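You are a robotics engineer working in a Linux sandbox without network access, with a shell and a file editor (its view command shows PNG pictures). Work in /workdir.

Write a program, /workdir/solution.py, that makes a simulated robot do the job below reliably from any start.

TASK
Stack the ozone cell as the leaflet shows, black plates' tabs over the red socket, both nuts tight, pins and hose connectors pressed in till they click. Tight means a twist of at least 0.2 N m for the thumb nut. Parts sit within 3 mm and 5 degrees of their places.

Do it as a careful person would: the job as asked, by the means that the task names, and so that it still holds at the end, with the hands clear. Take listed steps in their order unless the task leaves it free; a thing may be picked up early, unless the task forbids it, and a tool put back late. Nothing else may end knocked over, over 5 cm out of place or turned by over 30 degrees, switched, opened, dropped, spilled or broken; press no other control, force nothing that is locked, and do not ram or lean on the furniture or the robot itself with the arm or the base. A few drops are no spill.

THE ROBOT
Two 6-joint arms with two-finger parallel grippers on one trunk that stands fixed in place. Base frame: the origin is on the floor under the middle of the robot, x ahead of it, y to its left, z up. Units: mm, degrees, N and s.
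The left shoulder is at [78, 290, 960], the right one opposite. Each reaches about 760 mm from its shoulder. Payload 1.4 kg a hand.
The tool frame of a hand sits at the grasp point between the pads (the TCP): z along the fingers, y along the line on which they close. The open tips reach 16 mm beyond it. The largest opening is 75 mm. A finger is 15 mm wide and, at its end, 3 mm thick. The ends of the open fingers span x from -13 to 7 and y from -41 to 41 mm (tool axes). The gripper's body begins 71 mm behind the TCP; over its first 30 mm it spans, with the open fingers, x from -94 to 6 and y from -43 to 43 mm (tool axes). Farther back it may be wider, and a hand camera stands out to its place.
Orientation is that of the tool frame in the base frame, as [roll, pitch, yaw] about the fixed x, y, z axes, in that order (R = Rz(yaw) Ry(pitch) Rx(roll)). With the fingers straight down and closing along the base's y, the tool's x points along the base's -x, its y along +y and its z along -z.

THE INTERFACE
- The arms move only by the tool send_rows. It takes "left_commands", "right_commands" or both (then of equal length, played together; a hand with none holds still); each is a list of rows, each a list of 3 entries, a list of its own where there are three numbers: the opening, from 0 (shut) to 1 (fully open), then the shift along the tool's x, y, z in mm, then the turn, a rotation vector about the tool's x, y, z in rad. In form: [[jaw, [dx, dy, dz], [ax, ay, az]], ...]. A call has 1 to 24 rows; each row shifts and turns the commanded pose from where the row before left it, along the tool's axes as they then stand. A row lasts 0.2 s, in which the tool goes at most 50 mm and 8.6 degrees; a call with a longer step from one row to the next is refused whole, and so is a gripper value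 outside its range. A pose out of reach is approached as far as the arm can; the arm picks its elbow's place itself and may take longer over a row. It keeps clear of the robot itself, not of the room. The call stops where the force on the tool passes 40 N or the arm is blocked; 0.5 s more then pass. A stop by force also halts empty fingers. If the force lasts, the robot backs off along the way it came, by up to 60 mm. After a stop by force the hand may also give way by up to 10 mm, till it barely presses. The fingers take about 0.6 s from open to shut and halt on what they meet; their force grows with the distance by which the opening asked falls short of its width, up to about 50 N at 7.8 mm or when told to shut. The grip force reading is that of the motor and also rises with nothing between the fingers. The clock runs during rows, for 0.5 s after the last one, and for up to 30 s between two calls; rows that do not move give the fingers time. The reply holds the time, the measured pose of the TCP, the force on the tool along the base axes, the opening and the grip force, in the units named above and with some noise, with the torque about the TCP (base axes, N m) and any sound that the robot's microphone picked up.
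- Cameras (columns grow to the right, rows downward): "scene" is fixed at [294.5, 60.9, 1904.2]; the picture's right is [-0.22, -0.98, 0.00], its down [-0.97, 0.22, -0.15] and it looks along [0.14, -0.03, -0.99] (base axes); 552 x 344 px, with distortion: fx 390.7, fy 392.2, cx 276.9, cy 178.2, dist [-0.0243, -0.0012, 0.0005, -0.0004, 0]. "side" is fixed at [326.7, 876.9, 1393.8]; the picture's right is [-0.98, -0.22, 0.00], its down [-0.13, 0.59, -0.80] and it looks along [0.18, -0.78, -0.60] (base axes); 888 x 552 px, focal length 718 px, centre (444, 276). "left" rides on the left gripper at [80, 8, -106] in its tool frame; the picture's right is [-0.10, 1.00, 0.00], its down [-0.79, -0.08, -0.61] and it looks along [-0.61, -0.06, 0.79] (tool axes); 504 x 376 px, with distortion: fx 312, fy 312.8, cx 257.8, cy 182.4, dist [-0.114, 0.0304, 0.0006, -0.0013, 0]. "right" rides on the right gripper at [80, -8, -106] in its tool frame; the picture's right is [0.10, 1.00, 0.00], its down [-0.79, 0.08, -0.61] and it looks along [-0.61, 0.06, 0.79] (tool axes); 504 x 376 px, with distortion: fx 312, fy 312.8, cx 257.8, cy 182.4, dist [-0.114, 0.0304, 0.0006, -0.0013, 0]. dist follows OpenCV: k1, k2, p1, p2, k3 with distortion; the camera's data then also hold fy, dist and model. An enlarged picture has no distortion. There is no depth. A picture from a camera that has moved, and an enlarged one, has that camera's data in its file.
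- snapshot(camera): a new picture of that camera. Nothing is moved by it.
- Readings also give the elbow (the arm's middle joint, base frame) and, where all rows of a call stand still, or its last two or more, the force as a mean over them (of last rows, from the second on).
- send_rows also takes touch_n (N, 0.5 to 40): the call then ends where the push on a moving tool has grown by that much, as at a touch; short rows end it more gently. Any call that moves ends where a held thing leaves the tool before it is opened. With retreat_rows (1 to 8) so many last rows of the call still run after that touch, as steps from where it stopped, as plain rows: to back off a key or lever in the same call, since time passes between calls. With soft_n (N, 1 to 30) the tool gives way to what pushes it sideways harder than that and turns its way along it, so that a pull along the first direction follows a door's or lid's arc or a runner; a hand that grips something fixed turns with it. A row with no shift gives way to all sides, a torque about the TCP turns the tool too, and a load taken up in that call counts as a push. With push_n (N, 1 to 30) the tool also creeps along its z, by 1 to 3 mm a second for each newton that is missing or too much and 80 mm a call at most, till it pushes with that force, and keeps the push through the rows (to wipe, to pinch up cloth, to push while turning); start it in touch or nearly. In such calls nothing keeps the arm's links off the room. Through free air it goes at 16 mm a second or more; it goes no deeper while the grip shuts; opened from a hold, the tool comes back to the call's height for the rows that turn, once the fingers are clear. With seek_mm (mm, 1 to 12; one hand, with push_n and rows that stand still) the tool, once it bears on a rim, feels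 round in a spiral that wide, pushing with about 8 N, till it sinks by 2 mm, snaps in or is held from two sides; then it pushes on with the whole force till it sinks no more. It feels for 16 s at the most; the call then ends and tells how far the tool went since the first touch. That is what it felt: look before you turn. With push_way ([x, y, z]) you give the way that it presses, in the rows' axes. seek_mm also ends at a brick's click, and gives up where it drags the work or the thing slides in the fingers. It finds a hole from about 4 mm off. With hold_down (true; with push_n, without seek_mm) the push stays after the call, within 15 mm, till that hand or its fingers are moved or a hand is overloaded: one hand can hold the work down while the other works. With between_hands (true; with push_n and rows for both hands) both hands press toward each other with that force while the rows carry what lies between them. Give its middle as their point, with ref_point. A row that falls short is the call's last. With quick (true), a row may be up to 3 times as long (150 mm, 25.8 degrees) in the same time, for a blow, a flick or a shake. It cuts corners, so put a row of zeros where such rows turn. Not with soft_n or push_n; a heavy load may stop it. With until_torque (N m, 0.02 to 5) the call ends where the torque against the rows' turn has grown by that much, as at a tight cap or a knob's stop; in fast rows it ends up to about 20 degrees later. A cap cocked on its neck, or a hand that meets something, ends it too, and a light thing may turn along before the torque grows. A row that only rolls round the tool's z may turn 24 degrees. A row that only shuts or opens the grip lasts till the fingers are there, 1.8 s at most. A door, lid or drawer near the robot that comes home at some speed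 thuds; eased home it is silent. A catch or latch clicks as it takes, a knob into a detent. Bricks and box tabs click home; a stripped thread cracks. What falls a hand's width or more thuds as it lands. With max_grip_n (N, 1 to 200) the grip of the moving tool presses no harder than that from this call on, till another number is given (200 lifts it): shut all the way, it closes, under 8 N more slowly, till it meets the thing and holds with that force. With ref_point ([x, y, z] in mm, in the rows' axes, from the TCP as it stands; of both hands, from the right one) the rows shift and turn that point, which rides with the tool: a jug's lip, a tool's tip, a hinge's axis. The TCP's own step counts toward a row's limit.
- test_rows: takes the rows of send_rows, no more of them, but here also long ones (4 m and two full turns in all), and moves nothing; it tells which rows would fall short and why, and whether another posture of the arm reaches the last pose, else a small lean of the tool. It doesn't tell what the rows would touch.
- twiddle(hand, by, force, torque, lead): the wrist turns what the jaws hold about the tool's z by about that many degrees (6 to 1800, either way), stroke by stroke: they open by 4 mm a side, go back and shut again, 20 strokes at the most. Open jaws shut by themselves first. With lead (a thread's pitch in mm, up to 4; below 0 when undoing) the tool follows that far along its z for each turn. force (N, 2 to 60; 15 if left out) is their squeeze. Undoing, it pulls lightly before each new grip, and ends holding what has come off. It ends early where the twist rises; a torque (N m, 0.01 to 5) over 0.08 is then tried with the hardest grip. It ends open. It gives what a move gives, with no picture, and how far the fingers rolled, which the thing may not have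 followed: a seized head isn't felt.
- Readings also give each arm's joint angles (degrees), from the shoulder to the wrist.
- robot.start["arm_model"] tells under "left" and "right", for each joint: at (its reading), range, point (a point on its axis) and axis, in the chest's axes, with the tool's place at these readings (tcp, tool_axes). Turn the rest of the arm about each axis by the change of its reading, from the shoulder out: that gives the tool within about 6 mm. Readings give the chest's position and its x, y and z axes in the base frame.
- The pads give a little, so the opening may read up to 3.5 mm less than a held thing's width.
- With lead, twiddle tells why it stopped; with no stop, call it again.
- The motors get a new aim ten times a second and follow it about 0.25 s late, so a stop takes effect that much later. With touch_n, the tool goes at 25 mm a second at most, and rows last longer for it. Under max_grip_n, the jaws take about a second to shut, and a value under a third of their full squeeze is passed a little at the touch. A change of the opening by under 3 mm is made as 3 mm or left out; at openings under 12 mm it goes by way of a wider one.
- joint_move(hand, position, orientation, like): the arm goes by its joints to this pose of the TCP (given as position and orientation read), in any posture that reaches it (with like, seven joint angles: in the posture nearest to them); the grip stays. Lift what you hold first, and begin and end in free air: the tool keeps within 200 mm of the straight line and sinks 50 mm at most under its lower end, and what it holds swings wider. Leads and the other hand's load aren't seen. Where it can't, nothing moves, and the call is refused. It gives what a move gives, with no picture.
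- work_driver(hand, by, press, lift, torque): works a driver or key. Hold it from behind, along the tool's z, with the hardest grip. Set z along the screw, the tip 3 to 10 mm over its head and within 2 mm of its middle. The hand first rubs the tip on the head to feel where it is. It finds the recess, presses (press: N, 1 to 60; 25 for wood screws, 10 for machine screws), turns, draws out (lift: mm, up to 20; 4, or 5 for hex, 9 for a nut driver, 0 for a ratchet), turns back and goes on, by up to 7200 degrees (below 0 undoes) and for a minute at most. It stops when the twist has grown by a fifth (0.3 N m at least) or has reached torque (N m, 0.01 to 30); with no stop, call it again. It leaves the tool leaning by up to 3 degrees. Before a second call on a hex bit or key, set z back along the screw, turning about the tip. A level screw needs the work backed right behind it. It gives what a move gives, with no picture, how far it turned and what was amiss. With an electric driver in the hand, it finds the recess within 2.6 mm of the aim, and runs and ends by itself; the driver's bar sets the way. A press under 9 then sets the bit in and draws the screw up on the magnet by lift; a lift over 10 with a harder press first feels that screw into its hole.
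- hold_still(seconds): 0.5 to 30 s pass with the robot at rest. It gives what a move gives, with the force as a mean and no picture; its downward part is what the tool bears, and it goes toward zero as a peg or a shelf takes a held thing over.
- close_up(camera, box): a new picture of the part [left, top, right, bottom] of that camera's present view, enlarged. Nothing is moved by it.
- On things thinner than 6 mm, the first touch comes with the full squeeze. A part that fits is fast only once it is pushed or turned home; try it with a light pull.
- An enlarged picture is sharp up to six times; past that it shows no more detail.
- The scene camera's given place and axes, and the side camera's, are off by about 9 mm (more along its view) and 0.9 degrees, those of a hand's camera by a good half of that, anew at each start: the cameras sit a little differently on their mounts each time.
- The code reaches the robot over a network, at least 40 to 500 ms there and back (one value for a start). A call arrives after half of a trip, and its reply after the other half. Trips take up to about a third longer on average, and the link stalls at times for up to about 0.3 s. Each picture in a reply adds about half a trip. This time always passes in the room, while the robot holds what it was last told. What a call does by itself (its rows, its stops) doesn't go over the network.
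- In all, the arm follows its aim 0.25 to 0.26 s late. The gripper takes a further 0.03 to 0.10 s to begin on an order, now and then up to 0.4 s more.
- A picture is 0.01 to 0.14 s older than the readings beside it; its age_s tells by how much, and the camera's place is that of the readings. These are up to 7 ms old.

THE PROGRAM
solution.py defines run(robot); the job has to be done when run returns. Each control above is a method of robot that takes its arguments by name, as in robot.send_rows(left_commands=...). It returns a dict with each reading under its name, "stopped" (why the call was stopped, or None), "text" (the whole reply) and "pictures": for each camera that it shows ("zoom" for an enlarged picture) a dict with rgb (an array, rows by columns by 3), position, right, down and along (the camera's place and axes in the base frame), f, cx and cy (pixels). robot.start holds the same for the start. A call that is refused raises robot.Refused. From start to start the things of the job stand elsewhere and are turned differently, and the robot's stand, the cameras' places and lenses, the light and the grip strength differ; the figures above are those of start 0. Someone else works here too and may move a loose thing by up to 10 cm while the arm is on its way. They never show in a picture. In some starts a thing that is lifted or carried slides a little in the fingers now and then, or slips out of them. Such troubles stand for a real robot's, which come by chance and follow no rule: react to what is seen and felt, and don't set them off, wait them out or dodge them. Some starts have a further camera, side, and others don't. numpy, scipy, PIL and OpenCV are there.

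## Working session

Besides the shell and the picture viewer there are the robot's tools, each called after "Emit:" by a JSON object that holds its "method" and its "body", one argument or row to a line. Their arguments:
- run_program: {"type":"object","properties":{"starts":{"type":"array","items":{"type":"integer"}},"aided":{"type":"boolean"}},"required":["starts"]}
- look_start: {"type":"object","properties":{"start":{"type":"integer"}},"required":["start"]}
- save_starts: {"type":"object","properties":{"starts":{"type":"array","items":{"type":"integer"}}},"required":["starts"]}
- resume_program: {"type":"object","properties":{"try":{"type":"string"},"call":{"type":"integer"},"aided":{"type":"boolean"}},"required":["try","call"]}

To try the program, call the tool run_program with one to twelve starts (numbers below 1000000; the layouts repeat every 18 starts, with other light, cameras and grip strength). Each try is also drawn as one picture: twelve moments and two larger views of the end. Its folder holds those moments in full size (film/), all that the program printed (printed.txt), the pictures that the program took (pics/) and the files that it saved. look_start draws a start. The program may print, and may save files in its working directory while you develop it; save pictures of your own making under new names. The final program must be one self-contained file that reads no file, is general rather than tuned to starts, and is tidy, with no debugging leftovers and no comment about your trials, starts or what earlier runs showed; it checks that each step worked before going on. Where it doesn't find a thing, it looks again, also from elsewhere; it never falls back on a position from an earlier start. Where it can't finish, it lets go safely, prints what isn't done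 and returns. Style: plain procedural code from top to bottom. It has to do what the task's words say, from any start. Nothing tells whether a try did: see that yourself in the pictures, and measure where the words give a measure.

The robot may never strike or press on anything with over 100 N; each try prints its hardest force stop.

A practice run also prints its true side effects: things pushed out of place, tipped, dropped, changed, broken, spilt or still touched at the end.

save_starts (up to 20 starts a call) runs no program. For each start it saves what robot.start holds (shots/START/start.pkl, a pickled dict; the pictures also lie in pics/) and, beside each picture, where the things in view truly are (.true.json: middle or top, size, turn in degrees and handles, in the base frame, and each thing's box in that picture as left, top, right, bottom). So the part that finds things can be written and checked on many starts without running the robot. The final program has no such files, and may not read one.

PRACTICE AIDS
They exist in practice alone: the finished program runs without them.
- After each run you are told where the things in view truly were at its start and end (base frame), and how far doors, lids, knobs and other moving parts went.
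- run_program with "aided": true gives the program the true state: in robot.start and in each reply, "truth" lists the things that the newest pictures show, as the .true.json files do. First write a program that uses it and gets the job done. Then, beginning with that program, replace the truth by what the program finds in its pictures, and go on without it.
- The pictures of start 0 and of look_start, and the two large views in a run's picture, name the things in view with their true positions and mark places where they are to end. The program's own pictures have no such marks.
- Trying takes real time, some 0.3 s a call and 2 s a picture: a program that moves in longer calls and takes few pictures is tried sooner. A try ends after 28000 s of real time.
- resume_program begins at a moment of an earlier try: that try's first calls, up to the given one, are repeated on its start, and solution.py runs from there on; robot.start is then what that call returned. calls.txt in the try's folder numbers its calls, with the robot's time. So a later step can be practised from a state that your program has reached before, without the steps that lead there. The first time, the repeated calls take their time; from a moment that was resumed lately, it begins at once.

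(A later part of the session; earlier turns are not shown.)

View /workdir/tmp/m.png

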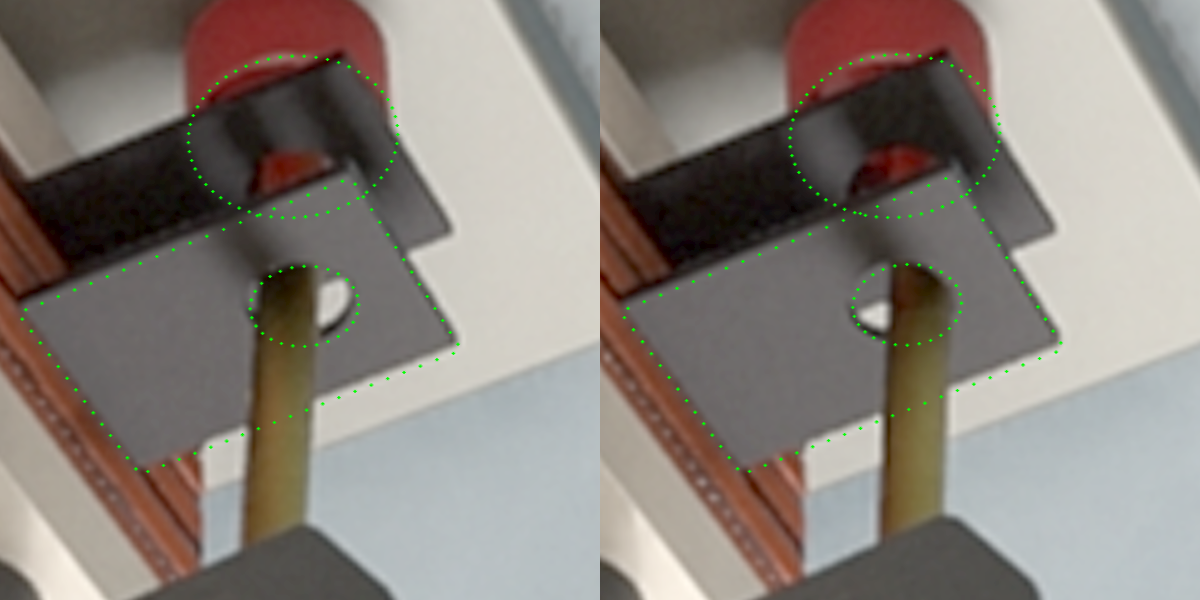

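```bash
cd /workdir && wc -l src/*.py dev/*.py && cat build.sh
```

```text
   167 src/10_geometry.py
   142 src/20_models.py
   140 src/30_edges.py
   187 src/40_motion.py
   261 src/50_seeing.py
   296 src/55_survey.py
   305 src/60_planning.py
   257 src/70_handling.py
   198 src/75_fitting.py
    74 src/80_job.py
     2 dev/L.py
     9 dev/P.py
    66 dev/debug.py
    22 dev/dims.py
    84 dev/e10.py
    29 dev/e11.py
    20 dev/e12.py
    18 dev/e13.py
    29 dev/e14.py
    22 dev/e2.py
    21 dev/e3.py
    12 dev/e4.py
    35 dev/kin.py
    80 dev/lib0.py
     6 dev/m1.py
    21 dev/m2.py
    18 dev/meas.py
    34 dev/n1.py
    22 dev/n2.py
    46 dev/n3.py
    24 dev/n4.py
    28 dev/n5.py
    30 dev/n6.py
    38 dev/n7.py
     8 dev/nlib.py
     6 dev/o1.py
    14 dev/o2.py
    23 dev/o3.py
     9 dev/o4.py
    13 dev/o5.py
    25 dev/o6.py
    21 dev/o7.py
    12 dev/q1.py
    20 dev/q2.py
    15 dev/q3.py
    26 dev/q4.py
     9 dev/t1.py
    13 dev/t10.py
    14 dev/t11.py
    15 dev/t12.py
    19 dev/t13.py
    27 dev/t2.py
    30 dev/t3.py
    14 dev/t4.py
    10 dev/t5.py
    11 dev/t6.py
    48 dev/t7.py
     8 dev/t8.py
   121 dev/vis0.py
  3274 total
#!/bin/bash
# ./build.sh            -> final program
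# ./build.sh dev/x.py   -> library + debugging hooks + test main
cd /workdir
if [ -z "$1" ]; then python3 - <<'P'
import glob
open('solution.py','w').write('\n\n'.join(open(f).read().strip('\n')+'\n' for f in sorted(glob.glob('src/*.py'))))
P
else (for f in src/*.py; do cat $f; echo; echo; done; cat dev/debug.py; for f in "$@"; do cat $f; done) > solution.py; fi
python3 -m py_compile solution.py
```

```bash
cd /workdir && cat src/10_geometry.py src/20_models.py
```

```text
"""Builds the ozone cell: gaskets and plates, end plate, bushes, nuts, pins, hose connectors.

The overhead camera finds the parts roughly. The hand cameras then fit edge models to
them, which also tells how far the arms truly lie from their readings. Every part is
measured in the fingers before it is set down, and looked at again afterwards.
Lengths are in mm; poses are 4 x 4 matrices in the base frame.
"""
import cv2
import numpy as np
from scipy.spatial.transform import Rotation

rad, deg, norm = np.radians, np.degrees, np.linalg.norm
UP = np.array([0.0, 0.0, 1.0])
TABLE = 740.0
SIDE = {'left': 1.0, 'right': -1.0}
OTHER = {'left': 'right', 'right': 'left'}

S = {}        # the robot, its last reply and the estimate of the arms' errors
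ARM = {}      # per hand: commanded pose, jaw, camera mount, what it holds
THINGS = []   # everything known on the table


class Trouble(Exception):
    """A step did not work out."""


class Stopped(Trouble):
    """The robot ended a call early."""


# ---------------------------------------------------------------- geometry

def rx(a):
    c, s = np.cos(a), np.sin(a)
    return np.array([[1, 0, 0], [0, c, -s], [0, s, c]])


def ry(a):
    c, s = np.cos(a), np.sin(a)
    return np.array([[c, 0, s], [0, 1, 0], [-s, 0, c]])


def rz(a):
    c, s = np.cos(a), np.sin(a)
    return np.array([[c, -s, 0], [s, c, 0], [0, 0, 1]])


def rotm(v):
    return cv2.Rodrigues(np.asarray(v, float))[0]


def rotvec(R):
    return Rotation.from_matrix(R).as_rotvec()


def pose(R=np.eye(3), p=(0, 0, 0)):
    T = np.eye(4)
    T[:3, :3], T[:3, 3] = R, p
    return T


def flat(x, y, z, yaw=0.0):
    return pose(rz(yaw), (x, y, z))


def inv(T):
    return pose(T[:3, :3].T, -T[:3, :3].T @ T[:3, 3])


def apply(T, P):
    return np.asarray(P, float) @ T[:3, :3].T + T[:3, 3]


def nudged(T, x):
    """T, shifted and turned along its own axes by the six numbers x."""
    return T @ pose(rotm(x[3:]), x[:3])


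def twist(D):
    return np.r_[D[:3, 3], rotvec(D[:3, :3])]


def shifted(T, v):
    return pose(T[:3, :3], T[:3, 3] + v)


def raised(T, dz):
    return shifted(T, UP * dz)


def yaw_of(T):
    return np.arctan2(T[1, 0], T[0, 0])


def wrap(a):
    return (a + np.pi) % (2 * np.pi) - np.pi


def unit(v):
    return v / norm(v)


def heading(a):
    return np.array([np.cos(a), np.sin(a), 0.0])


def downward(yaw, lean=0.0, way=0.0):
    """Tool axes with the fingers down, turned by yaw, and leant to point toward the azimuth way."""
    return rotm(heading(way - np.pi / 2) * lean) @ rz(yaw) @ np.diag([-1.0, 1.0, -1.0])


# ---------------------------------------------------------------- kinematics

JOINT_LOW = rad([-140, -80, 24, -87, -87, -117])
JOINT_HIGH = rad([140, 115, 172, 87, 87, 117])


def shoulder(hand):
    return np.array([60.0, 300.0 * SIDE[hand], 960.0])


def bearing(hand, p):
    d = p - shoulder(hand)
    return np.arctan2(d[1], d[0])


def reach_to(hand, p):
    return norm((p - shoulder(hand))[:2])


def forward(hand, q):
    R = rz(q[0])
    p = shoulder(hand) + R @ [20, 0, 0]
    for angle, link in zip(q[1:4], ([0, 0, 264], [-60, 0, 245], [0, 0, 74])):
        R = R @ ry(angle)
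        p = p + R @ link
    R = R @ rx(q[4]) @ rz(q[5])
    return pose(R, p + R @ [44, 0, 166.4])


def inverse(hand, T):
    """Joint angles for one tool pose or many, elbow up; NaN where a pose is out of reach."""
    R = T[..., :3, :3]
    w = R @ [-44, 0, -166.4] + T[..., :3, 3] - shoulder(hand)
    turn = np.arctan2(w[..., 1], w[..., 0])
    c, s = np.cos(turn)[..., None], np.sin(turn)[..., None]
    ahead, aside = c * R[..., 0, :] + s * R[..., 1, :], c * R[..., 1, :] - s * R[..., 0, :]
    pitch = np.arctan2(ahead[..., 2], R[..., 2, 2]) % (2 * np.pi)
    r, z = np.hypot(w[..., 0], w[..., 1]) - 20 - 74 * np.sin(pitch), w[..., 2] - 74 * np.cos(pitch)
    fore = np.hypot(60, 245)
    c = (r * r + z * z - 264 ** 2 - fore ** 2) / (2 * 264 * fore)
    bend = np.where(np.abs(c) <= 1, np.arccos(c.clip(-1, 1)), np.nan)
    upper = np.arctan2(r, z) - np.arctan2(fore * np.sin(bend), 264 + fore * c)
    elbow = bend + np.arctan2(60, 245)
    return np.stack([turn, upper, elbow, pitch - upper - elbow,
                     -np.arcsin(aside[..., 2].clip(-1, 1)), np.arctan2(aside[..., 0], aside[..., 1])], -1)


def jacobian(hand, q):
    """Motion of the TCP and turn of the tool, in base axes, for each joint."""
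    T = forward(hand, q)
    J = np.zeros((6, 6))
    for j, e in enumerate(np.eye(6) * 1e-5):
        U = forward(hand, q + e)
        D = U[:3, :3] @ T[:3, :3].T
        J[:, j] = np.r_[U[:3, 3] - T[:3, 3], D[2, 1], D[0, 2], D[1, 0]] / 1e-5
    return J
# ---------------------------------------------------------------- shapes of the parts

def box(x0, x1, y0, y1, z0, z1, foot=True):
    return 'box', np.array([x0, y0, z0], float), np.array([x1, y1, z1], float), foot


def rod(x, r, z0, z1, foot=True, top=None):
    return 'rod', x, 0.0, r, z0, z1, foot, r if top is None else top


def ring(x, y, r, z):
    return 'ring', x, y, r, z


def frame(x0, x1, y0, y1, z):
    return 'frame', x0, x1, y0, y1, z


FLAT = ('gasket', 'black plate', 'grey plate', 'end plate')
THICK = dict(zip(FLAT, (5.0, 2.0, 2.0, 12.0)))
STUD_X, SOCKET_X, PORT_X = 62.0, 98.5, 20.0
FEET, BED_Z, STUD_Z, SOCKET_Z = 4.0, 24.0, 94.5, 22.0

PLATE = ([box(-75, 75, -26, 26, 0, 2), box(74, 109, -12, 12, 0, 2), ring(SOCKET_X, 0, 5, 2)]
         + [ring(x, 0, 4, 2) for x in (-STUD_X, STUD_X)]
         + [ring(x, y, 3, 2) for x in (-36, -12, 12, 36) for y in (-8, 8)])
PIN = [rod(0, 3, 1.5, 58), rod(0, 7.5, 59.5, 80), rod(0, 7.5, 80, 82, False, 5.5)]
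SHAPE = {
    'gasket': [box(-75, 75, -26, 26, 0, 5), frame(-46, 46, -16, 16, 5),
               ring(STUD_X, 0, 4, 5), ring(-STUD_X, 0, 4, 5)],
    'black plate': PLATE,
    'grey plate': PLATE,
    'end plate': [box(-75, 75, -26, 26, 0, 12)]
    + [s for k in (-1, 1) for s in (ring(k * STUD_X, 0, 4, 12), rod(k * PORT_X, 9, 12, 18),
                                    ring(k * PORT_X, 0, 4.3, 18))],
    'base': [box(-119.4, 119.4, -49.7, 49.7, 0, 10), box(-75, 75, -26, 26, 10, BED_Z)]
    + [s for k in (-1, 1) for s in (rod(k * STUD_X, 3, BED_Z, 77), rod(k * STUD_X, 3, 77, 93, False),
                                    rod(k * STUD_X, 3, 93, STUD_Z, False, 2), rod(k * SOCKET_X, 10, 10, SOCKET_Z),
                                    ring(k * SOCKET_X, 0, 3.2, SOCKET_Z),
                                    frame(k * SOCKET_X - 18, k * SOCKET_X + 18, 29, 43, 10.2))],
    'bush': [rod(0, 8.8, 0, 9.9), ring(0, 0, 3.6, 10)],
    'nut': [rod(0, 8, 0, 5.2), rod(0, 13, 5.2, 15.3), rod(0, 13, 15.3, 16, False, 12.4), ring(0, 0, 3.2, 16)],
    'red pin': PIN,
    'black pin': PIN,
    'connector': [rod(0, 3, 0, 1.3, top=4), rod(0, 4, 1.3, 14, False), rod(0, 7, 14, 15, top=8), rod(0, 8, 15, 31, False),
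                  rod(0, 8, 31, 32, False, 7), rod(0, 5, 32, 37.2, False), rod(0, 5.6, 37.2, 42.3, top=4.6),
                  rod(0, 5.6, 42.3, 47.5, top=4.6), ring(0, 0, 3, 47.5)],
    'holder': [box(-100, 100, -22.5, 22.5, 0, 35)],
    'rack': [box(-59, 59, -156, 156, 0, 5), box(-59, -49, -156, 156, 5, 17), box(49, 59, -156, 156, 5, 17)],
    'small rack': [box(-59, 59, -32, 32, 0, 5), box(-59, -49, -32, 32, 5, 17), box(49, 59, -32, 32, 5, 17)],
}

# Corners of a finger: x, thickness outward from the pad, z.
FINGER = np.array([[6, 0, 16], [7.4, 1.9, 14.6], [8.3, 6.4, -13.5], [7.6, 24.9, -55],
                   [-8.7, 0, 16.8], [-36.3, 0, -30]])
FINGER_EDGES = [(0, 1), (1, 2), (2, 3), (0, 4), (4, 5)]


def finger(points, side, width):
    return np.asarray(points, float) * [1, side, 1] + [0, side * width / 2, 0]


def segment(a, b, step):
    a, b = np.array(a, float), np.array(b, float)
    n = max(1, int(norm(b - a) / step))
    return a + np.outer((np.arange(n) + 0.5) / n, b - a), np.tile(unit(b - a), (n, 1))


def circle(x, y, r, z, step):
    n = max(12, int(3 * np.pi * r / step))
    a = np.arange(n) * 2 * np.pi / n
    return (np.c_[x + r * np.cos(a), y + r * np.sin(a), np.full(n, z)],
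            np.c_[-np.sin(a), np.cos(a), np.zeros(n)])


def hidden(shape, eye, P, grow=-0.3):
    """Which of the points P lie behind the shape's solids as seen from the eye."""
    d = P - eye
    d = np.where(np.abs(d) < 1e-9, 1e-9, d)
    end = 1 - 0.6 / norm(d, axis=1)
    out = np.zeros(len(P), bool)
    for s in shape:
        if s[0] == 'part':
            back = inv(s[2])
            out |= hidden(s[1], apply(back, eye), apply(back, P), grow)
            continue
        if s[0] == 'box':
            a, b = (s[1] - grow - eye) / d, (s[2] + grow - eye) / d
            t0, t1 = np.minimum(a, b).max(1), np.maximum(a, b).min(1)
        elif s[0] == 'rod':
            o = eye[:2] - s[1:3]
            A, B = (d[:, :2] ** 2).sum(1), d[:, :2] @ o
            root = np.sqrt(np.maximum(B * B - A * (o @ o - (min(s[3], s[7]) + grow) ** 2), 0))
            a, b = (s[4] - grow - eye[2]) / d[:, 2], (s[5] + grow - eye[2]) / d[:, 2]
            t0 = np.maximum((-B - root) / A, np.minimum(a, b))
            t1 = np.minimum((-B + root) / A, np.maximum(a, b))
        else:
            continue
        out |= (t0 < t1) & (t0 < end) & (t1 > 0)
    return out


def outline(shape, eye, step):
    """Points and tangents along those edges of a shape that the eye sees."""
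    E = []
    for s in shape:
        if s[0] == 'part':
            P, t = outline(s[1], apply(inv(s[2]), eye), step)
            E.append((apply(s[2], P), t @ s[2][:3, :3].T))
        elif s[0] == 'line':
            E.append(segment(s[1], s[2], step))
        elif s[0] == 'ring':
            E.append(circle(*s[1:], step))
        elif s[0] == 'frame':
            _, x0, x1, y0, y1, z = s
            c = [(x0, y0, z), (x1, y0, z), (x1, y1, z), (x0, y1, z)]
            E += [segment(c[i - 1], c[i], step) for i in range(4)]
        elif s[0] == 'box':
            (x0, y0, z0), (x1, y1, z1) = s[1], s[2]
            c = [(x0, y0), (x1, y0), (x1, y1), (x0, y1)]
            faces = [eye[1] < y0, eye[0] > x1, eye[1] > y1, eye[0] < x0]
            for i in range(4):
                a, b = c[i], c[(i + 1) % 4]
                E.append(segment((*a, z1), (*b, z1), step))
                if faces[i] and s[3]:
                    E.append(segment((*a, z0), (*b, z0), step))
                if (faces[i] or faces[i - 1]) and z1 - z0 > 6:
                    E.append(segment((*a, z0), (*a, z1), step))
        else:
            _, x, y, r0, z0, z1, foot, r1 = s
            for r, z, cap in [(r1, z1, eye[2] > z1)] + [(r0, z0, eye[2] < z0)] * foot:
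                P, t = circle(x, y, r, z, step)
                m = cap | (((eye[:2] - P[:, :2]) * (P[:, :2] - [x, y])).sum(1) > 0)
                E.append((P[m], t[m]))
            o = eye[:2] - [x, y]
            graze = (r0 + (r1 - r0) * (eye[2] - z0) / (z1 - z0)) / max(norm(o), 1e-6)
            if abs(graze) < 0.95:
                for a in np.arctan2(o[1], o[0]) + np.array([1, -1]) * np.arccos(graze):
                    E.append(segment([x, y, z0] + r0 * heading(a), [x, y, z1] + r1 * heading(a), step))
    P, t = (np.concatenate(a) for a in zip(*E))
    m = ~hidden(shape, eye, P)
    return P[m], t[m]
```

```bash
cd /workdir && cat src/30_edges.py src/40_motion.py
```

```text
# ---------------------------------------------------------------- fitting shapes to pictures

def given_pose(pic):
    return pose(np.array([pic['right'], pic['down'], pic['along']]).T, pic['position'])


def pixels(pic, c):
    """Pixel coordinates of points given in the camera's axes."""
    x = c[..., :2] / np.maximum(c[..., 2:], 1e-3)
    if 'dist' in pic:
        k1, k2, p1, p2, k3 = pic['dist']
        a, b = np.clip(x[..., 0], -3, 3), np.clip(x[..., 1], -3, 3)
        r2 = a * a + b * b
        g = 1 + np.minimum(r2, 2) * (k1 + np.minimum(r2, 2) * (k2 + np.minimum(r2, 2) * k3))
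        x = np.stack([a * g + 2 * p1 * a * b + p2 * (r2 + 2 * a * a),
                      b * g + p1 * (r2 + 2 * b * b) + 2 * p2 * a * b], -1)
    return x * [pic['f'], pic.get('fy', pic['f'])] + [pic['cx'] - 0.5, pic['cy'] - 0.5]


def sample(image, uv):
    uv = uv.astype(np.float32)
    return cv2.remap(image, uv[..., 0], uv[..., 1], cv2.INTER_LINEAR)


def gradients(rgb, blur=0.8):
    im = cv2.GaussianBlur(16 * np.sqrt(rgb.astype(np.float32) + 8), (0, 0), blur)
    return cv2.Sobel(im, cv2.CV_32F, 1, 0, scale=1 / 8), cv2.Sobel(im, cv2.CV_32F, 0, 1, scale=1 / 8)


def prepared(pic):
    pic = dict(pic, free=np.ones(pic['rgb'].shape[:2], np.uint8), screens=[])
    pic['gx'], pic['gy'] = gradients(pic['rgb'])
    return pic


def edge_points(pic, shape, T, spacing=4):
    """The shape's unhidden edge points at pose T in the camera, with their pixels and normals."""
    step = max(0.4, spacing * norm(T[:3, 3]) / pic['f'])
    P, t = outline(shape, inv(T)[:3, 3], step)
    c = apply(T, P)
    uv = pixels(pic, c)
    d = pixels(pic, c + 0.1 * t @ T[:3, :3].T) - uv
    n = np.c_[d[:, 1], -d[:, 0]] / (norm(d, axis=1, keepdims=True) + 1e-9)
    h, w = pic['free'].shape
    m = (c[:, 2] > 20) & (uv > 2).all(1) & (uv[:, 0] < w - 3) & (uv[:, 1] < h - 3)
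    m[m] = pic['free'][uv[m, 1].round().astype(int), uv[m, 0].round().astype(int)] > 0
    for other, U in pic['screens']:
        m &= ~hidden(other, inv(U)[:3, 3], apply(inv(U), c), grow=1.0)
    return P[m], uv[m], n[m]


def nearest_edges(pic, uv, n, span):
    """Offset along each normal to the likeliest edge within span pixels, and its weight."""
    s = np.arange(-span - 1, span + 1.01, 0.5)
    X = uv[:, None] + s[None, :, None] * n[:, None]
    gx, gy = sample(pic['gx'], X), sample(pic['gy'], X)
    a, b = n[:, 0, None, None], n[:, 1, None, None]
    g = norm(gx * a + gy * b, axis=2)
    mid = g[:, 1:-1]
    peak = (mid >= g[:, :-2]) & (mid > g[:, 2:]) & (mid > 2) & (g > 1.5 * norm(gx * b - gy * a, axis=2))[:, 1:-1]
    score = peak * np.sqrt(mid) * np.exp(-0.5 * (s[1:-1] / (0.6 * span)) ** 2)
    i, j = np.arange(len(uv)), score.argmax(1) + 1
    before, top, after = g[i, j - 1], g[i, j], g[i, j + 1]
    offset = s[j] + 0.25 * np.clip((before - after) / np.minimum(before - 2 * top + after, -1e-6), -1, 1)
    return offset, np.where(score.max(1) > 0, np.minimum(1, top / 8), 0)


def fit(pic, shape, T, prior, spans=(6, 4, 3, 2, 1.5, 1.5), T0=None):
    """Pull the shape onto the picture's edges.

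    prior holds standard deviations (or an information matrix) about T0 in the shape's axes.
    Gives the pose, the share of edge points that match, their number and the information.
    """
    T0 = T if T0 is None else T0
    W = prior if np.ndim(prior) == 2 else np.diag(1 / np.square(prior))
    for span in spans:
        P, uv, n = edge_points(pic, shape, T)
        if len(P) < 8:
            return T, 0.0, 0, np.zeros((6, 6))
        offset, weight = nearest_edges(pic, uv, n, span)
        goal = (uv * n).sum(1) + offset
        for _ in range(3):
            u = (pixels(pic, apply(T, P)) * n).sum(1)
            J = np.array([((pixels(pic, apply(nudged(T, e), P)) * n).sum(1) - u) / e.sum()
                          for e in np.diag([0.01] * 3 + [1e-4] * 3)]).T
            r = goal - u
            w = weight / (1 + (r / (0.3 * span)) ** 2) ** 2
            H = (J.T * w) @ J
            T = nudged(T, np.linalg.solve(H + W, (J.T * w) @ r - W @ twist(inv(T0) @ T)))
    return T, float(((np.abs(r) < 1) & (weight > 0.25)).mean()), len(P), H


def edge_maps(gx, gy, free, blur):
    """For eight directions, how clearly an edge of that direction runs near each pixel."""
    maps = []
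    for a in np.arange(8) * np.pi / 8:
        g = norm(gx * np.cos(a) + gy * np.sin(a), axis=2) - norm(gy * np.cos(a) - gx * np.sin(a), axis=2)
        g = np.maximum(g - 0.5, 0)
        g = cv2.dilate((g / (g + 5) * free).astype(np.float32), np.ones((2 * blur - 1, 2 * blur - 1), np.uint8))
        maps.append(cv2.GaussianBlur(g, (0, 0), 0.6 * blur))
    return np.array(maps)


def search(pic, shape, T, shift, turn=0, blur=2, axes=(0, 1), about=2):
    """Slide the shape along two of its axes and turn it about one; gives the pose that fits best."""
    if ('maps', blur) not in pic:
        pic['maps', blur] = edge_maps(pic['gx'], pic['gy'], pic['free'], blur)
    maps = pic['maps', blur]
    h, w = maps.shape[1:]
    step = 1.3 * blur * norm(T[:3, 3]) / pic['f']
    lines = [np.arange(-(s // step), s // step + 1) * step for s in np.broadcast_to(shift, 2)]
    G = np.zeros((len(lines[0]) * len(lines[1]), 3))
    G[:, axes] = np.array(np.meshgrid(*lines)).reshape(2, -1).T
    best = (T, 0.0)
    for a in np.arange(-turn, turn + 0.1, 2.0):
        R = rotm(np.eye(3)[about] * rad(a))
        P, uv, n = edge_points(pic, shape, T @ pose(R), 7)
        if len(P) < 8:
            continue
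        way = np.round(np.arctan2(n[:, 1], n[:, 0]) * 8 / np.pi).astype(int) % 8
        U = pixels(pic, apply(T @ pose(R), P)[None] + (G @ T[:3, :3].T)[:, None]).round().astype(int)
        score = maps[way[None], U[..., 1].clip(0, h - 1), U[..., 0].clip(0, w - 1)].mean(1)
        if score.max() > best[1]:
            best = (T @ pose(R, G[score.argmax()]), score.max())
    return best


def fit_mount(pic, mount, width):
    """Where the hand's camera truly sits, from the outline of the open fingers."""
    shape = [('line', *finger(FINGER[[a, b]], side, width)) for side in (-1, 1) for a, b in FINGER_EDGES]
    T0 = inv(mount)
    best = (0.0, mount)
    for depth in (-8, -4, 0, 4, 8):
        along = pose(p=shifted(T0, [0, 0, depth])[:3, 3])
        turned = [('line', T0[:3, :3] @ s[1], T0[:3, :3] @ s[2]) for s in shape]
        U = search(pic, turned, along, 11)[0] @ pose(T0[:3, :3])
        U, share, _, _ = fit(pic, shape, U, [8, 8, 8, 0.004, 0.004, 0.004], T0=T0)
        if share > best[0]:
            best = (share, inv(U))
    return best[1], best[0]
# ---------------------------------------------------------------- moving the arms

# How far friction keeps a moving joint behind its aim, how far off it can hold a resting one,
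# and how stiff the joints are (N mm per rad).
FRICTION = rad([0.18, 0.75, 0.25, 0.22, 0.22, 0.24])
STICTION = rad([0.3, 0.9, 0.75, 0.5, 0.45, 0.4])
STIFFNESS = np.array([80e3, 80e3, 80e3, 10e3, 10e3, 10e3])
# Joints come to rest most evenly when they always make their last motion the same way.
LAST_WAY = np.array([1, 1, 1, -1, 1, 1])
SHOULDER = np.eye(6)[1]


def call(name, **arguments):
    S['reply'] = getattr(S['robot'], name)(**arguments)
    return S['reply']


def reading(hand):
    reply = S['reply']
    R = Rotation.from_euler('xyz', reply[hand + '_orientation'], degrees=True).as_matrix()
    return pose(R, reply[hand + '_position'])


def read_joints(hand):
    q = inverse(hand, reading(hand))
    if np.isnan(q).any():
        a, s = rad(S['reply'][hand + '_joint angles']), SIDE[hand]
        q = np.array([-s * a[0], a[1], a[3], a[4], -s * (a[5] - np.pi / 2), -s * a[6]])
    return q


def offsets(hand):
    """How far the joints truly stand from their readings."""
    x = S['x'][ARM[hand]['slot']:][:12]
    return x[:6] + x[6:]


def shift_of(hand):
    """How far the shoulder truly stands from its given place."""
    return S['x'][ARM[hand]['slot'] + 12:][:3]


def true_pose(hand, q):
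    return shifted(forward(hand, q + offsets(hand)), shift_of(hand))


def true_joints(hand, T):
    """The readings at which the tool truly has this pose, or these poses; NaN where out of reach."""
    return inverse(hand, pose(p=-shift_of(hand)) @ T) - offsets(hand)


def tool(hand):
    """Where the tool truly is."""
    return true_pose(hand, read_joints(hand))


def aim(hand):
    """Where the tool is truly meant to be."""
    return true_pose(hand, ARM[hand]['q'])


def joints_for(hand, T):
    q = true_joints(hand, T)
    if not ((q > JOINT_LOW) & (q < JOINT_HIGH)).all():
        raise Trouble('a pose is out of reach')
    return q


def width(hand):
    return S['reply'][hand + '_grip_width']


def resync(hand):
    ARM[hand].update(q=read_joints(hand), sent=reading(hand), way=np.zeros(6), push=np.zeros(6))


def rows_to(hand, q):
    """Rows that take the arm on to the joint aim q, making up for sag and friction."""
    arm, rows = ARM[hand], []
    arm['way'] = np.clip(arm['way'] + 4 * (q - arm['q']) / FRICTION, -1, 1)
    arm['q'] = q
    goal = forward(hand, q + arm['trim'] + arm['push'] + FRICTION * arm['way'])
    whole = twist(inv(arm['sent']) @ goal)
    for left in range(int(max(norm(whole[:3]) / 49, deg(norm(whole[3:])) / 8.4)) + 1, 0, -1):
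        # The robot takes rows to 0.1 mm and 0.01 degrees; what is cut off goes into the next row.
        move = twist(inv(arm['sent']) @ goal) / left
        move = np.r_[move[:3].round(1), rad(deg(move[3:]).round(2))]
        rows.append([arm['jaw'], move[:3].tolist(), move[3:].tolist()])
        arm['sent'] = nudged(arm['sent'], move)
    return rows


def play(hand, path, pace=1.0, **options):
    """Send the arm through joint aims, in rows short enough."""
    rows = []
    for q in path:
        last = ARM[hand]['q']
        a, b = forward(hand, last), forward(hand, q)
        n = int(max(norm((b - a)[:3, 3]) / 42, deg(np.abs(q - last).max()) / 7, deg(norm(twist(inv(a) @ b)[3:])) / 7) / pace) + 1
        for k in range(1, n + 1):
            rows += rows_to(hand, last + (q - last) * k / n)
    for i in range(0, len(rows), 24):
        send(hand, rows[i:i + 24], **options)


def send(hand, rows, **options):
    stopped = call('send_rows', **{hand + '_commands': rows}, **options)['stopped']
    if stopped:
        resync(hand)
        raise Stopped(f'the {hand} arm was stopped: {stopped}')


def jaws(hand, opening, force=200):
    ARM[hand]['jaw'] = float(np.clip(opening / 75, 0, 1))
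    send(hand, [[ARM[hand]['jaw'], [0, 0, 0], [0, 0, 0]]], max_grip_n=force)
    return width(hand)


def line(hand, T, step=8.0):
    """Go straight to T in steps of about so many mm, slowing down at the end."""
    A = aim(hand)
    way, turn = (T - A)[:3, 3], rotvec(A[:3, :3].T @ T[:3, :3])
    n = int(max(norm(way) / step, deg(norm(turn)) / 5)) + 1
    speeds = np.r_[np.ones(n), 0.7, 0.45, 0.25, 0.1, 0]
    play(hand, [joints_for(hand, pose(A[:3, :3] @ rotm(turn * s), A[:3, 3] + way * s))
                for s in np.cumsum(speeds) / speeds.sum()])


def retrim(hand, share=1.0):
    """Aim further by what the joints now fall short."""
    arm = ARM[hand]
    arm['trim'] = np.clip(arm['trim'] + share * (arm['q'] - read_joints(hand)), -2 * STICTION, 2 * STICTION)


def swung(hand, q, dz):
    """These joints with only the shoulder turned, so that the tool rises by about dz."""
    return q - SHOULDER * dz / reach_to(hand, forward(hand, q)[:3, 3])


def risen(hand, q, dz):
    """These joints with the tool straight higher by dz where the arm reaches that, else swung higher."""
    up = true_joints(hand, raised(true_pose(hand, q), dz))
    return up if (up > JOINT_LOW + rad([3, 3, 8, 3, 3, 3])).all() and (up < JOINT_HIGH - rad(3)).all() else swung(hand, q, dz)


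def rise(hand, dz, step=8.0):
    q, n = ARM[hand]['q'], int(dz / step) + 1
    top = risen(hand, q, dz)
    play(hand, [q + (top - q) * min(k / n, 1) for k in range(1, n + 3)])


def landing_miss(hand, T, points):
    """By how much points that ride with the tool would miss their places at T, if only the shoulder went on."""
    q, goal = read_joints(hand), apply(T, points)
    for _ in range(2):
        q = swung(hand, q, (goal - apply(true_pose(hand, q), points))[:, 2].mean())
    return (apply(true_pose(hand, q), points) - goal)[:, :2]


def hover(hand, T, height, points, tolerance, tries=6):
    """Come to rest so that the shoulder alone, going down by height, takes the tool to T."""
    q = swung(hand, joints_for(hand, T), height)
    back = q - 2 * STICTION * LAST_WAY
    for k in range(tries):
        play(hand, [back] * 3 + [q + (back - q) * (1 - s) ** 2 for s in np.arange(1, 13) / 12] + [q], pace=0.4)
        miss = norm(landing_miss(hand, T, points), axis=1).max()
        if miss < tolerance * (1 + 0.15 * k) and abs((q - read_joints(hand))[1]) < rad(0.5):
            break
        retrim(hand, 0.9 if k == 0 else 0.6)
    return miss


def sink(hand, depth, step=2.0):
    """Go down by the shoulder alone."""
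    q, n = ARM[hand]['q'], int(depth / step) + 1
    play(hand, [swung(hand, q, -depth * min(k / n, 1)) for k in range(1, n + 2)])


def bear_down(hand, force):
    """Aim the joints beyond where they stand, so that the tool presses down with about this force."""
    arm = ARM[hand]
    before, after = arm['push'], -force * jacobian(hand, arm['q'])[2] / STIFFNESS
    rows = []
    for share in (0.4, 0.8, 1, 1, 1):
        arm['push'] = before + share * (after - before)
        rows += rows_to(hand, arm['q'])
    send(hand, rows)
```

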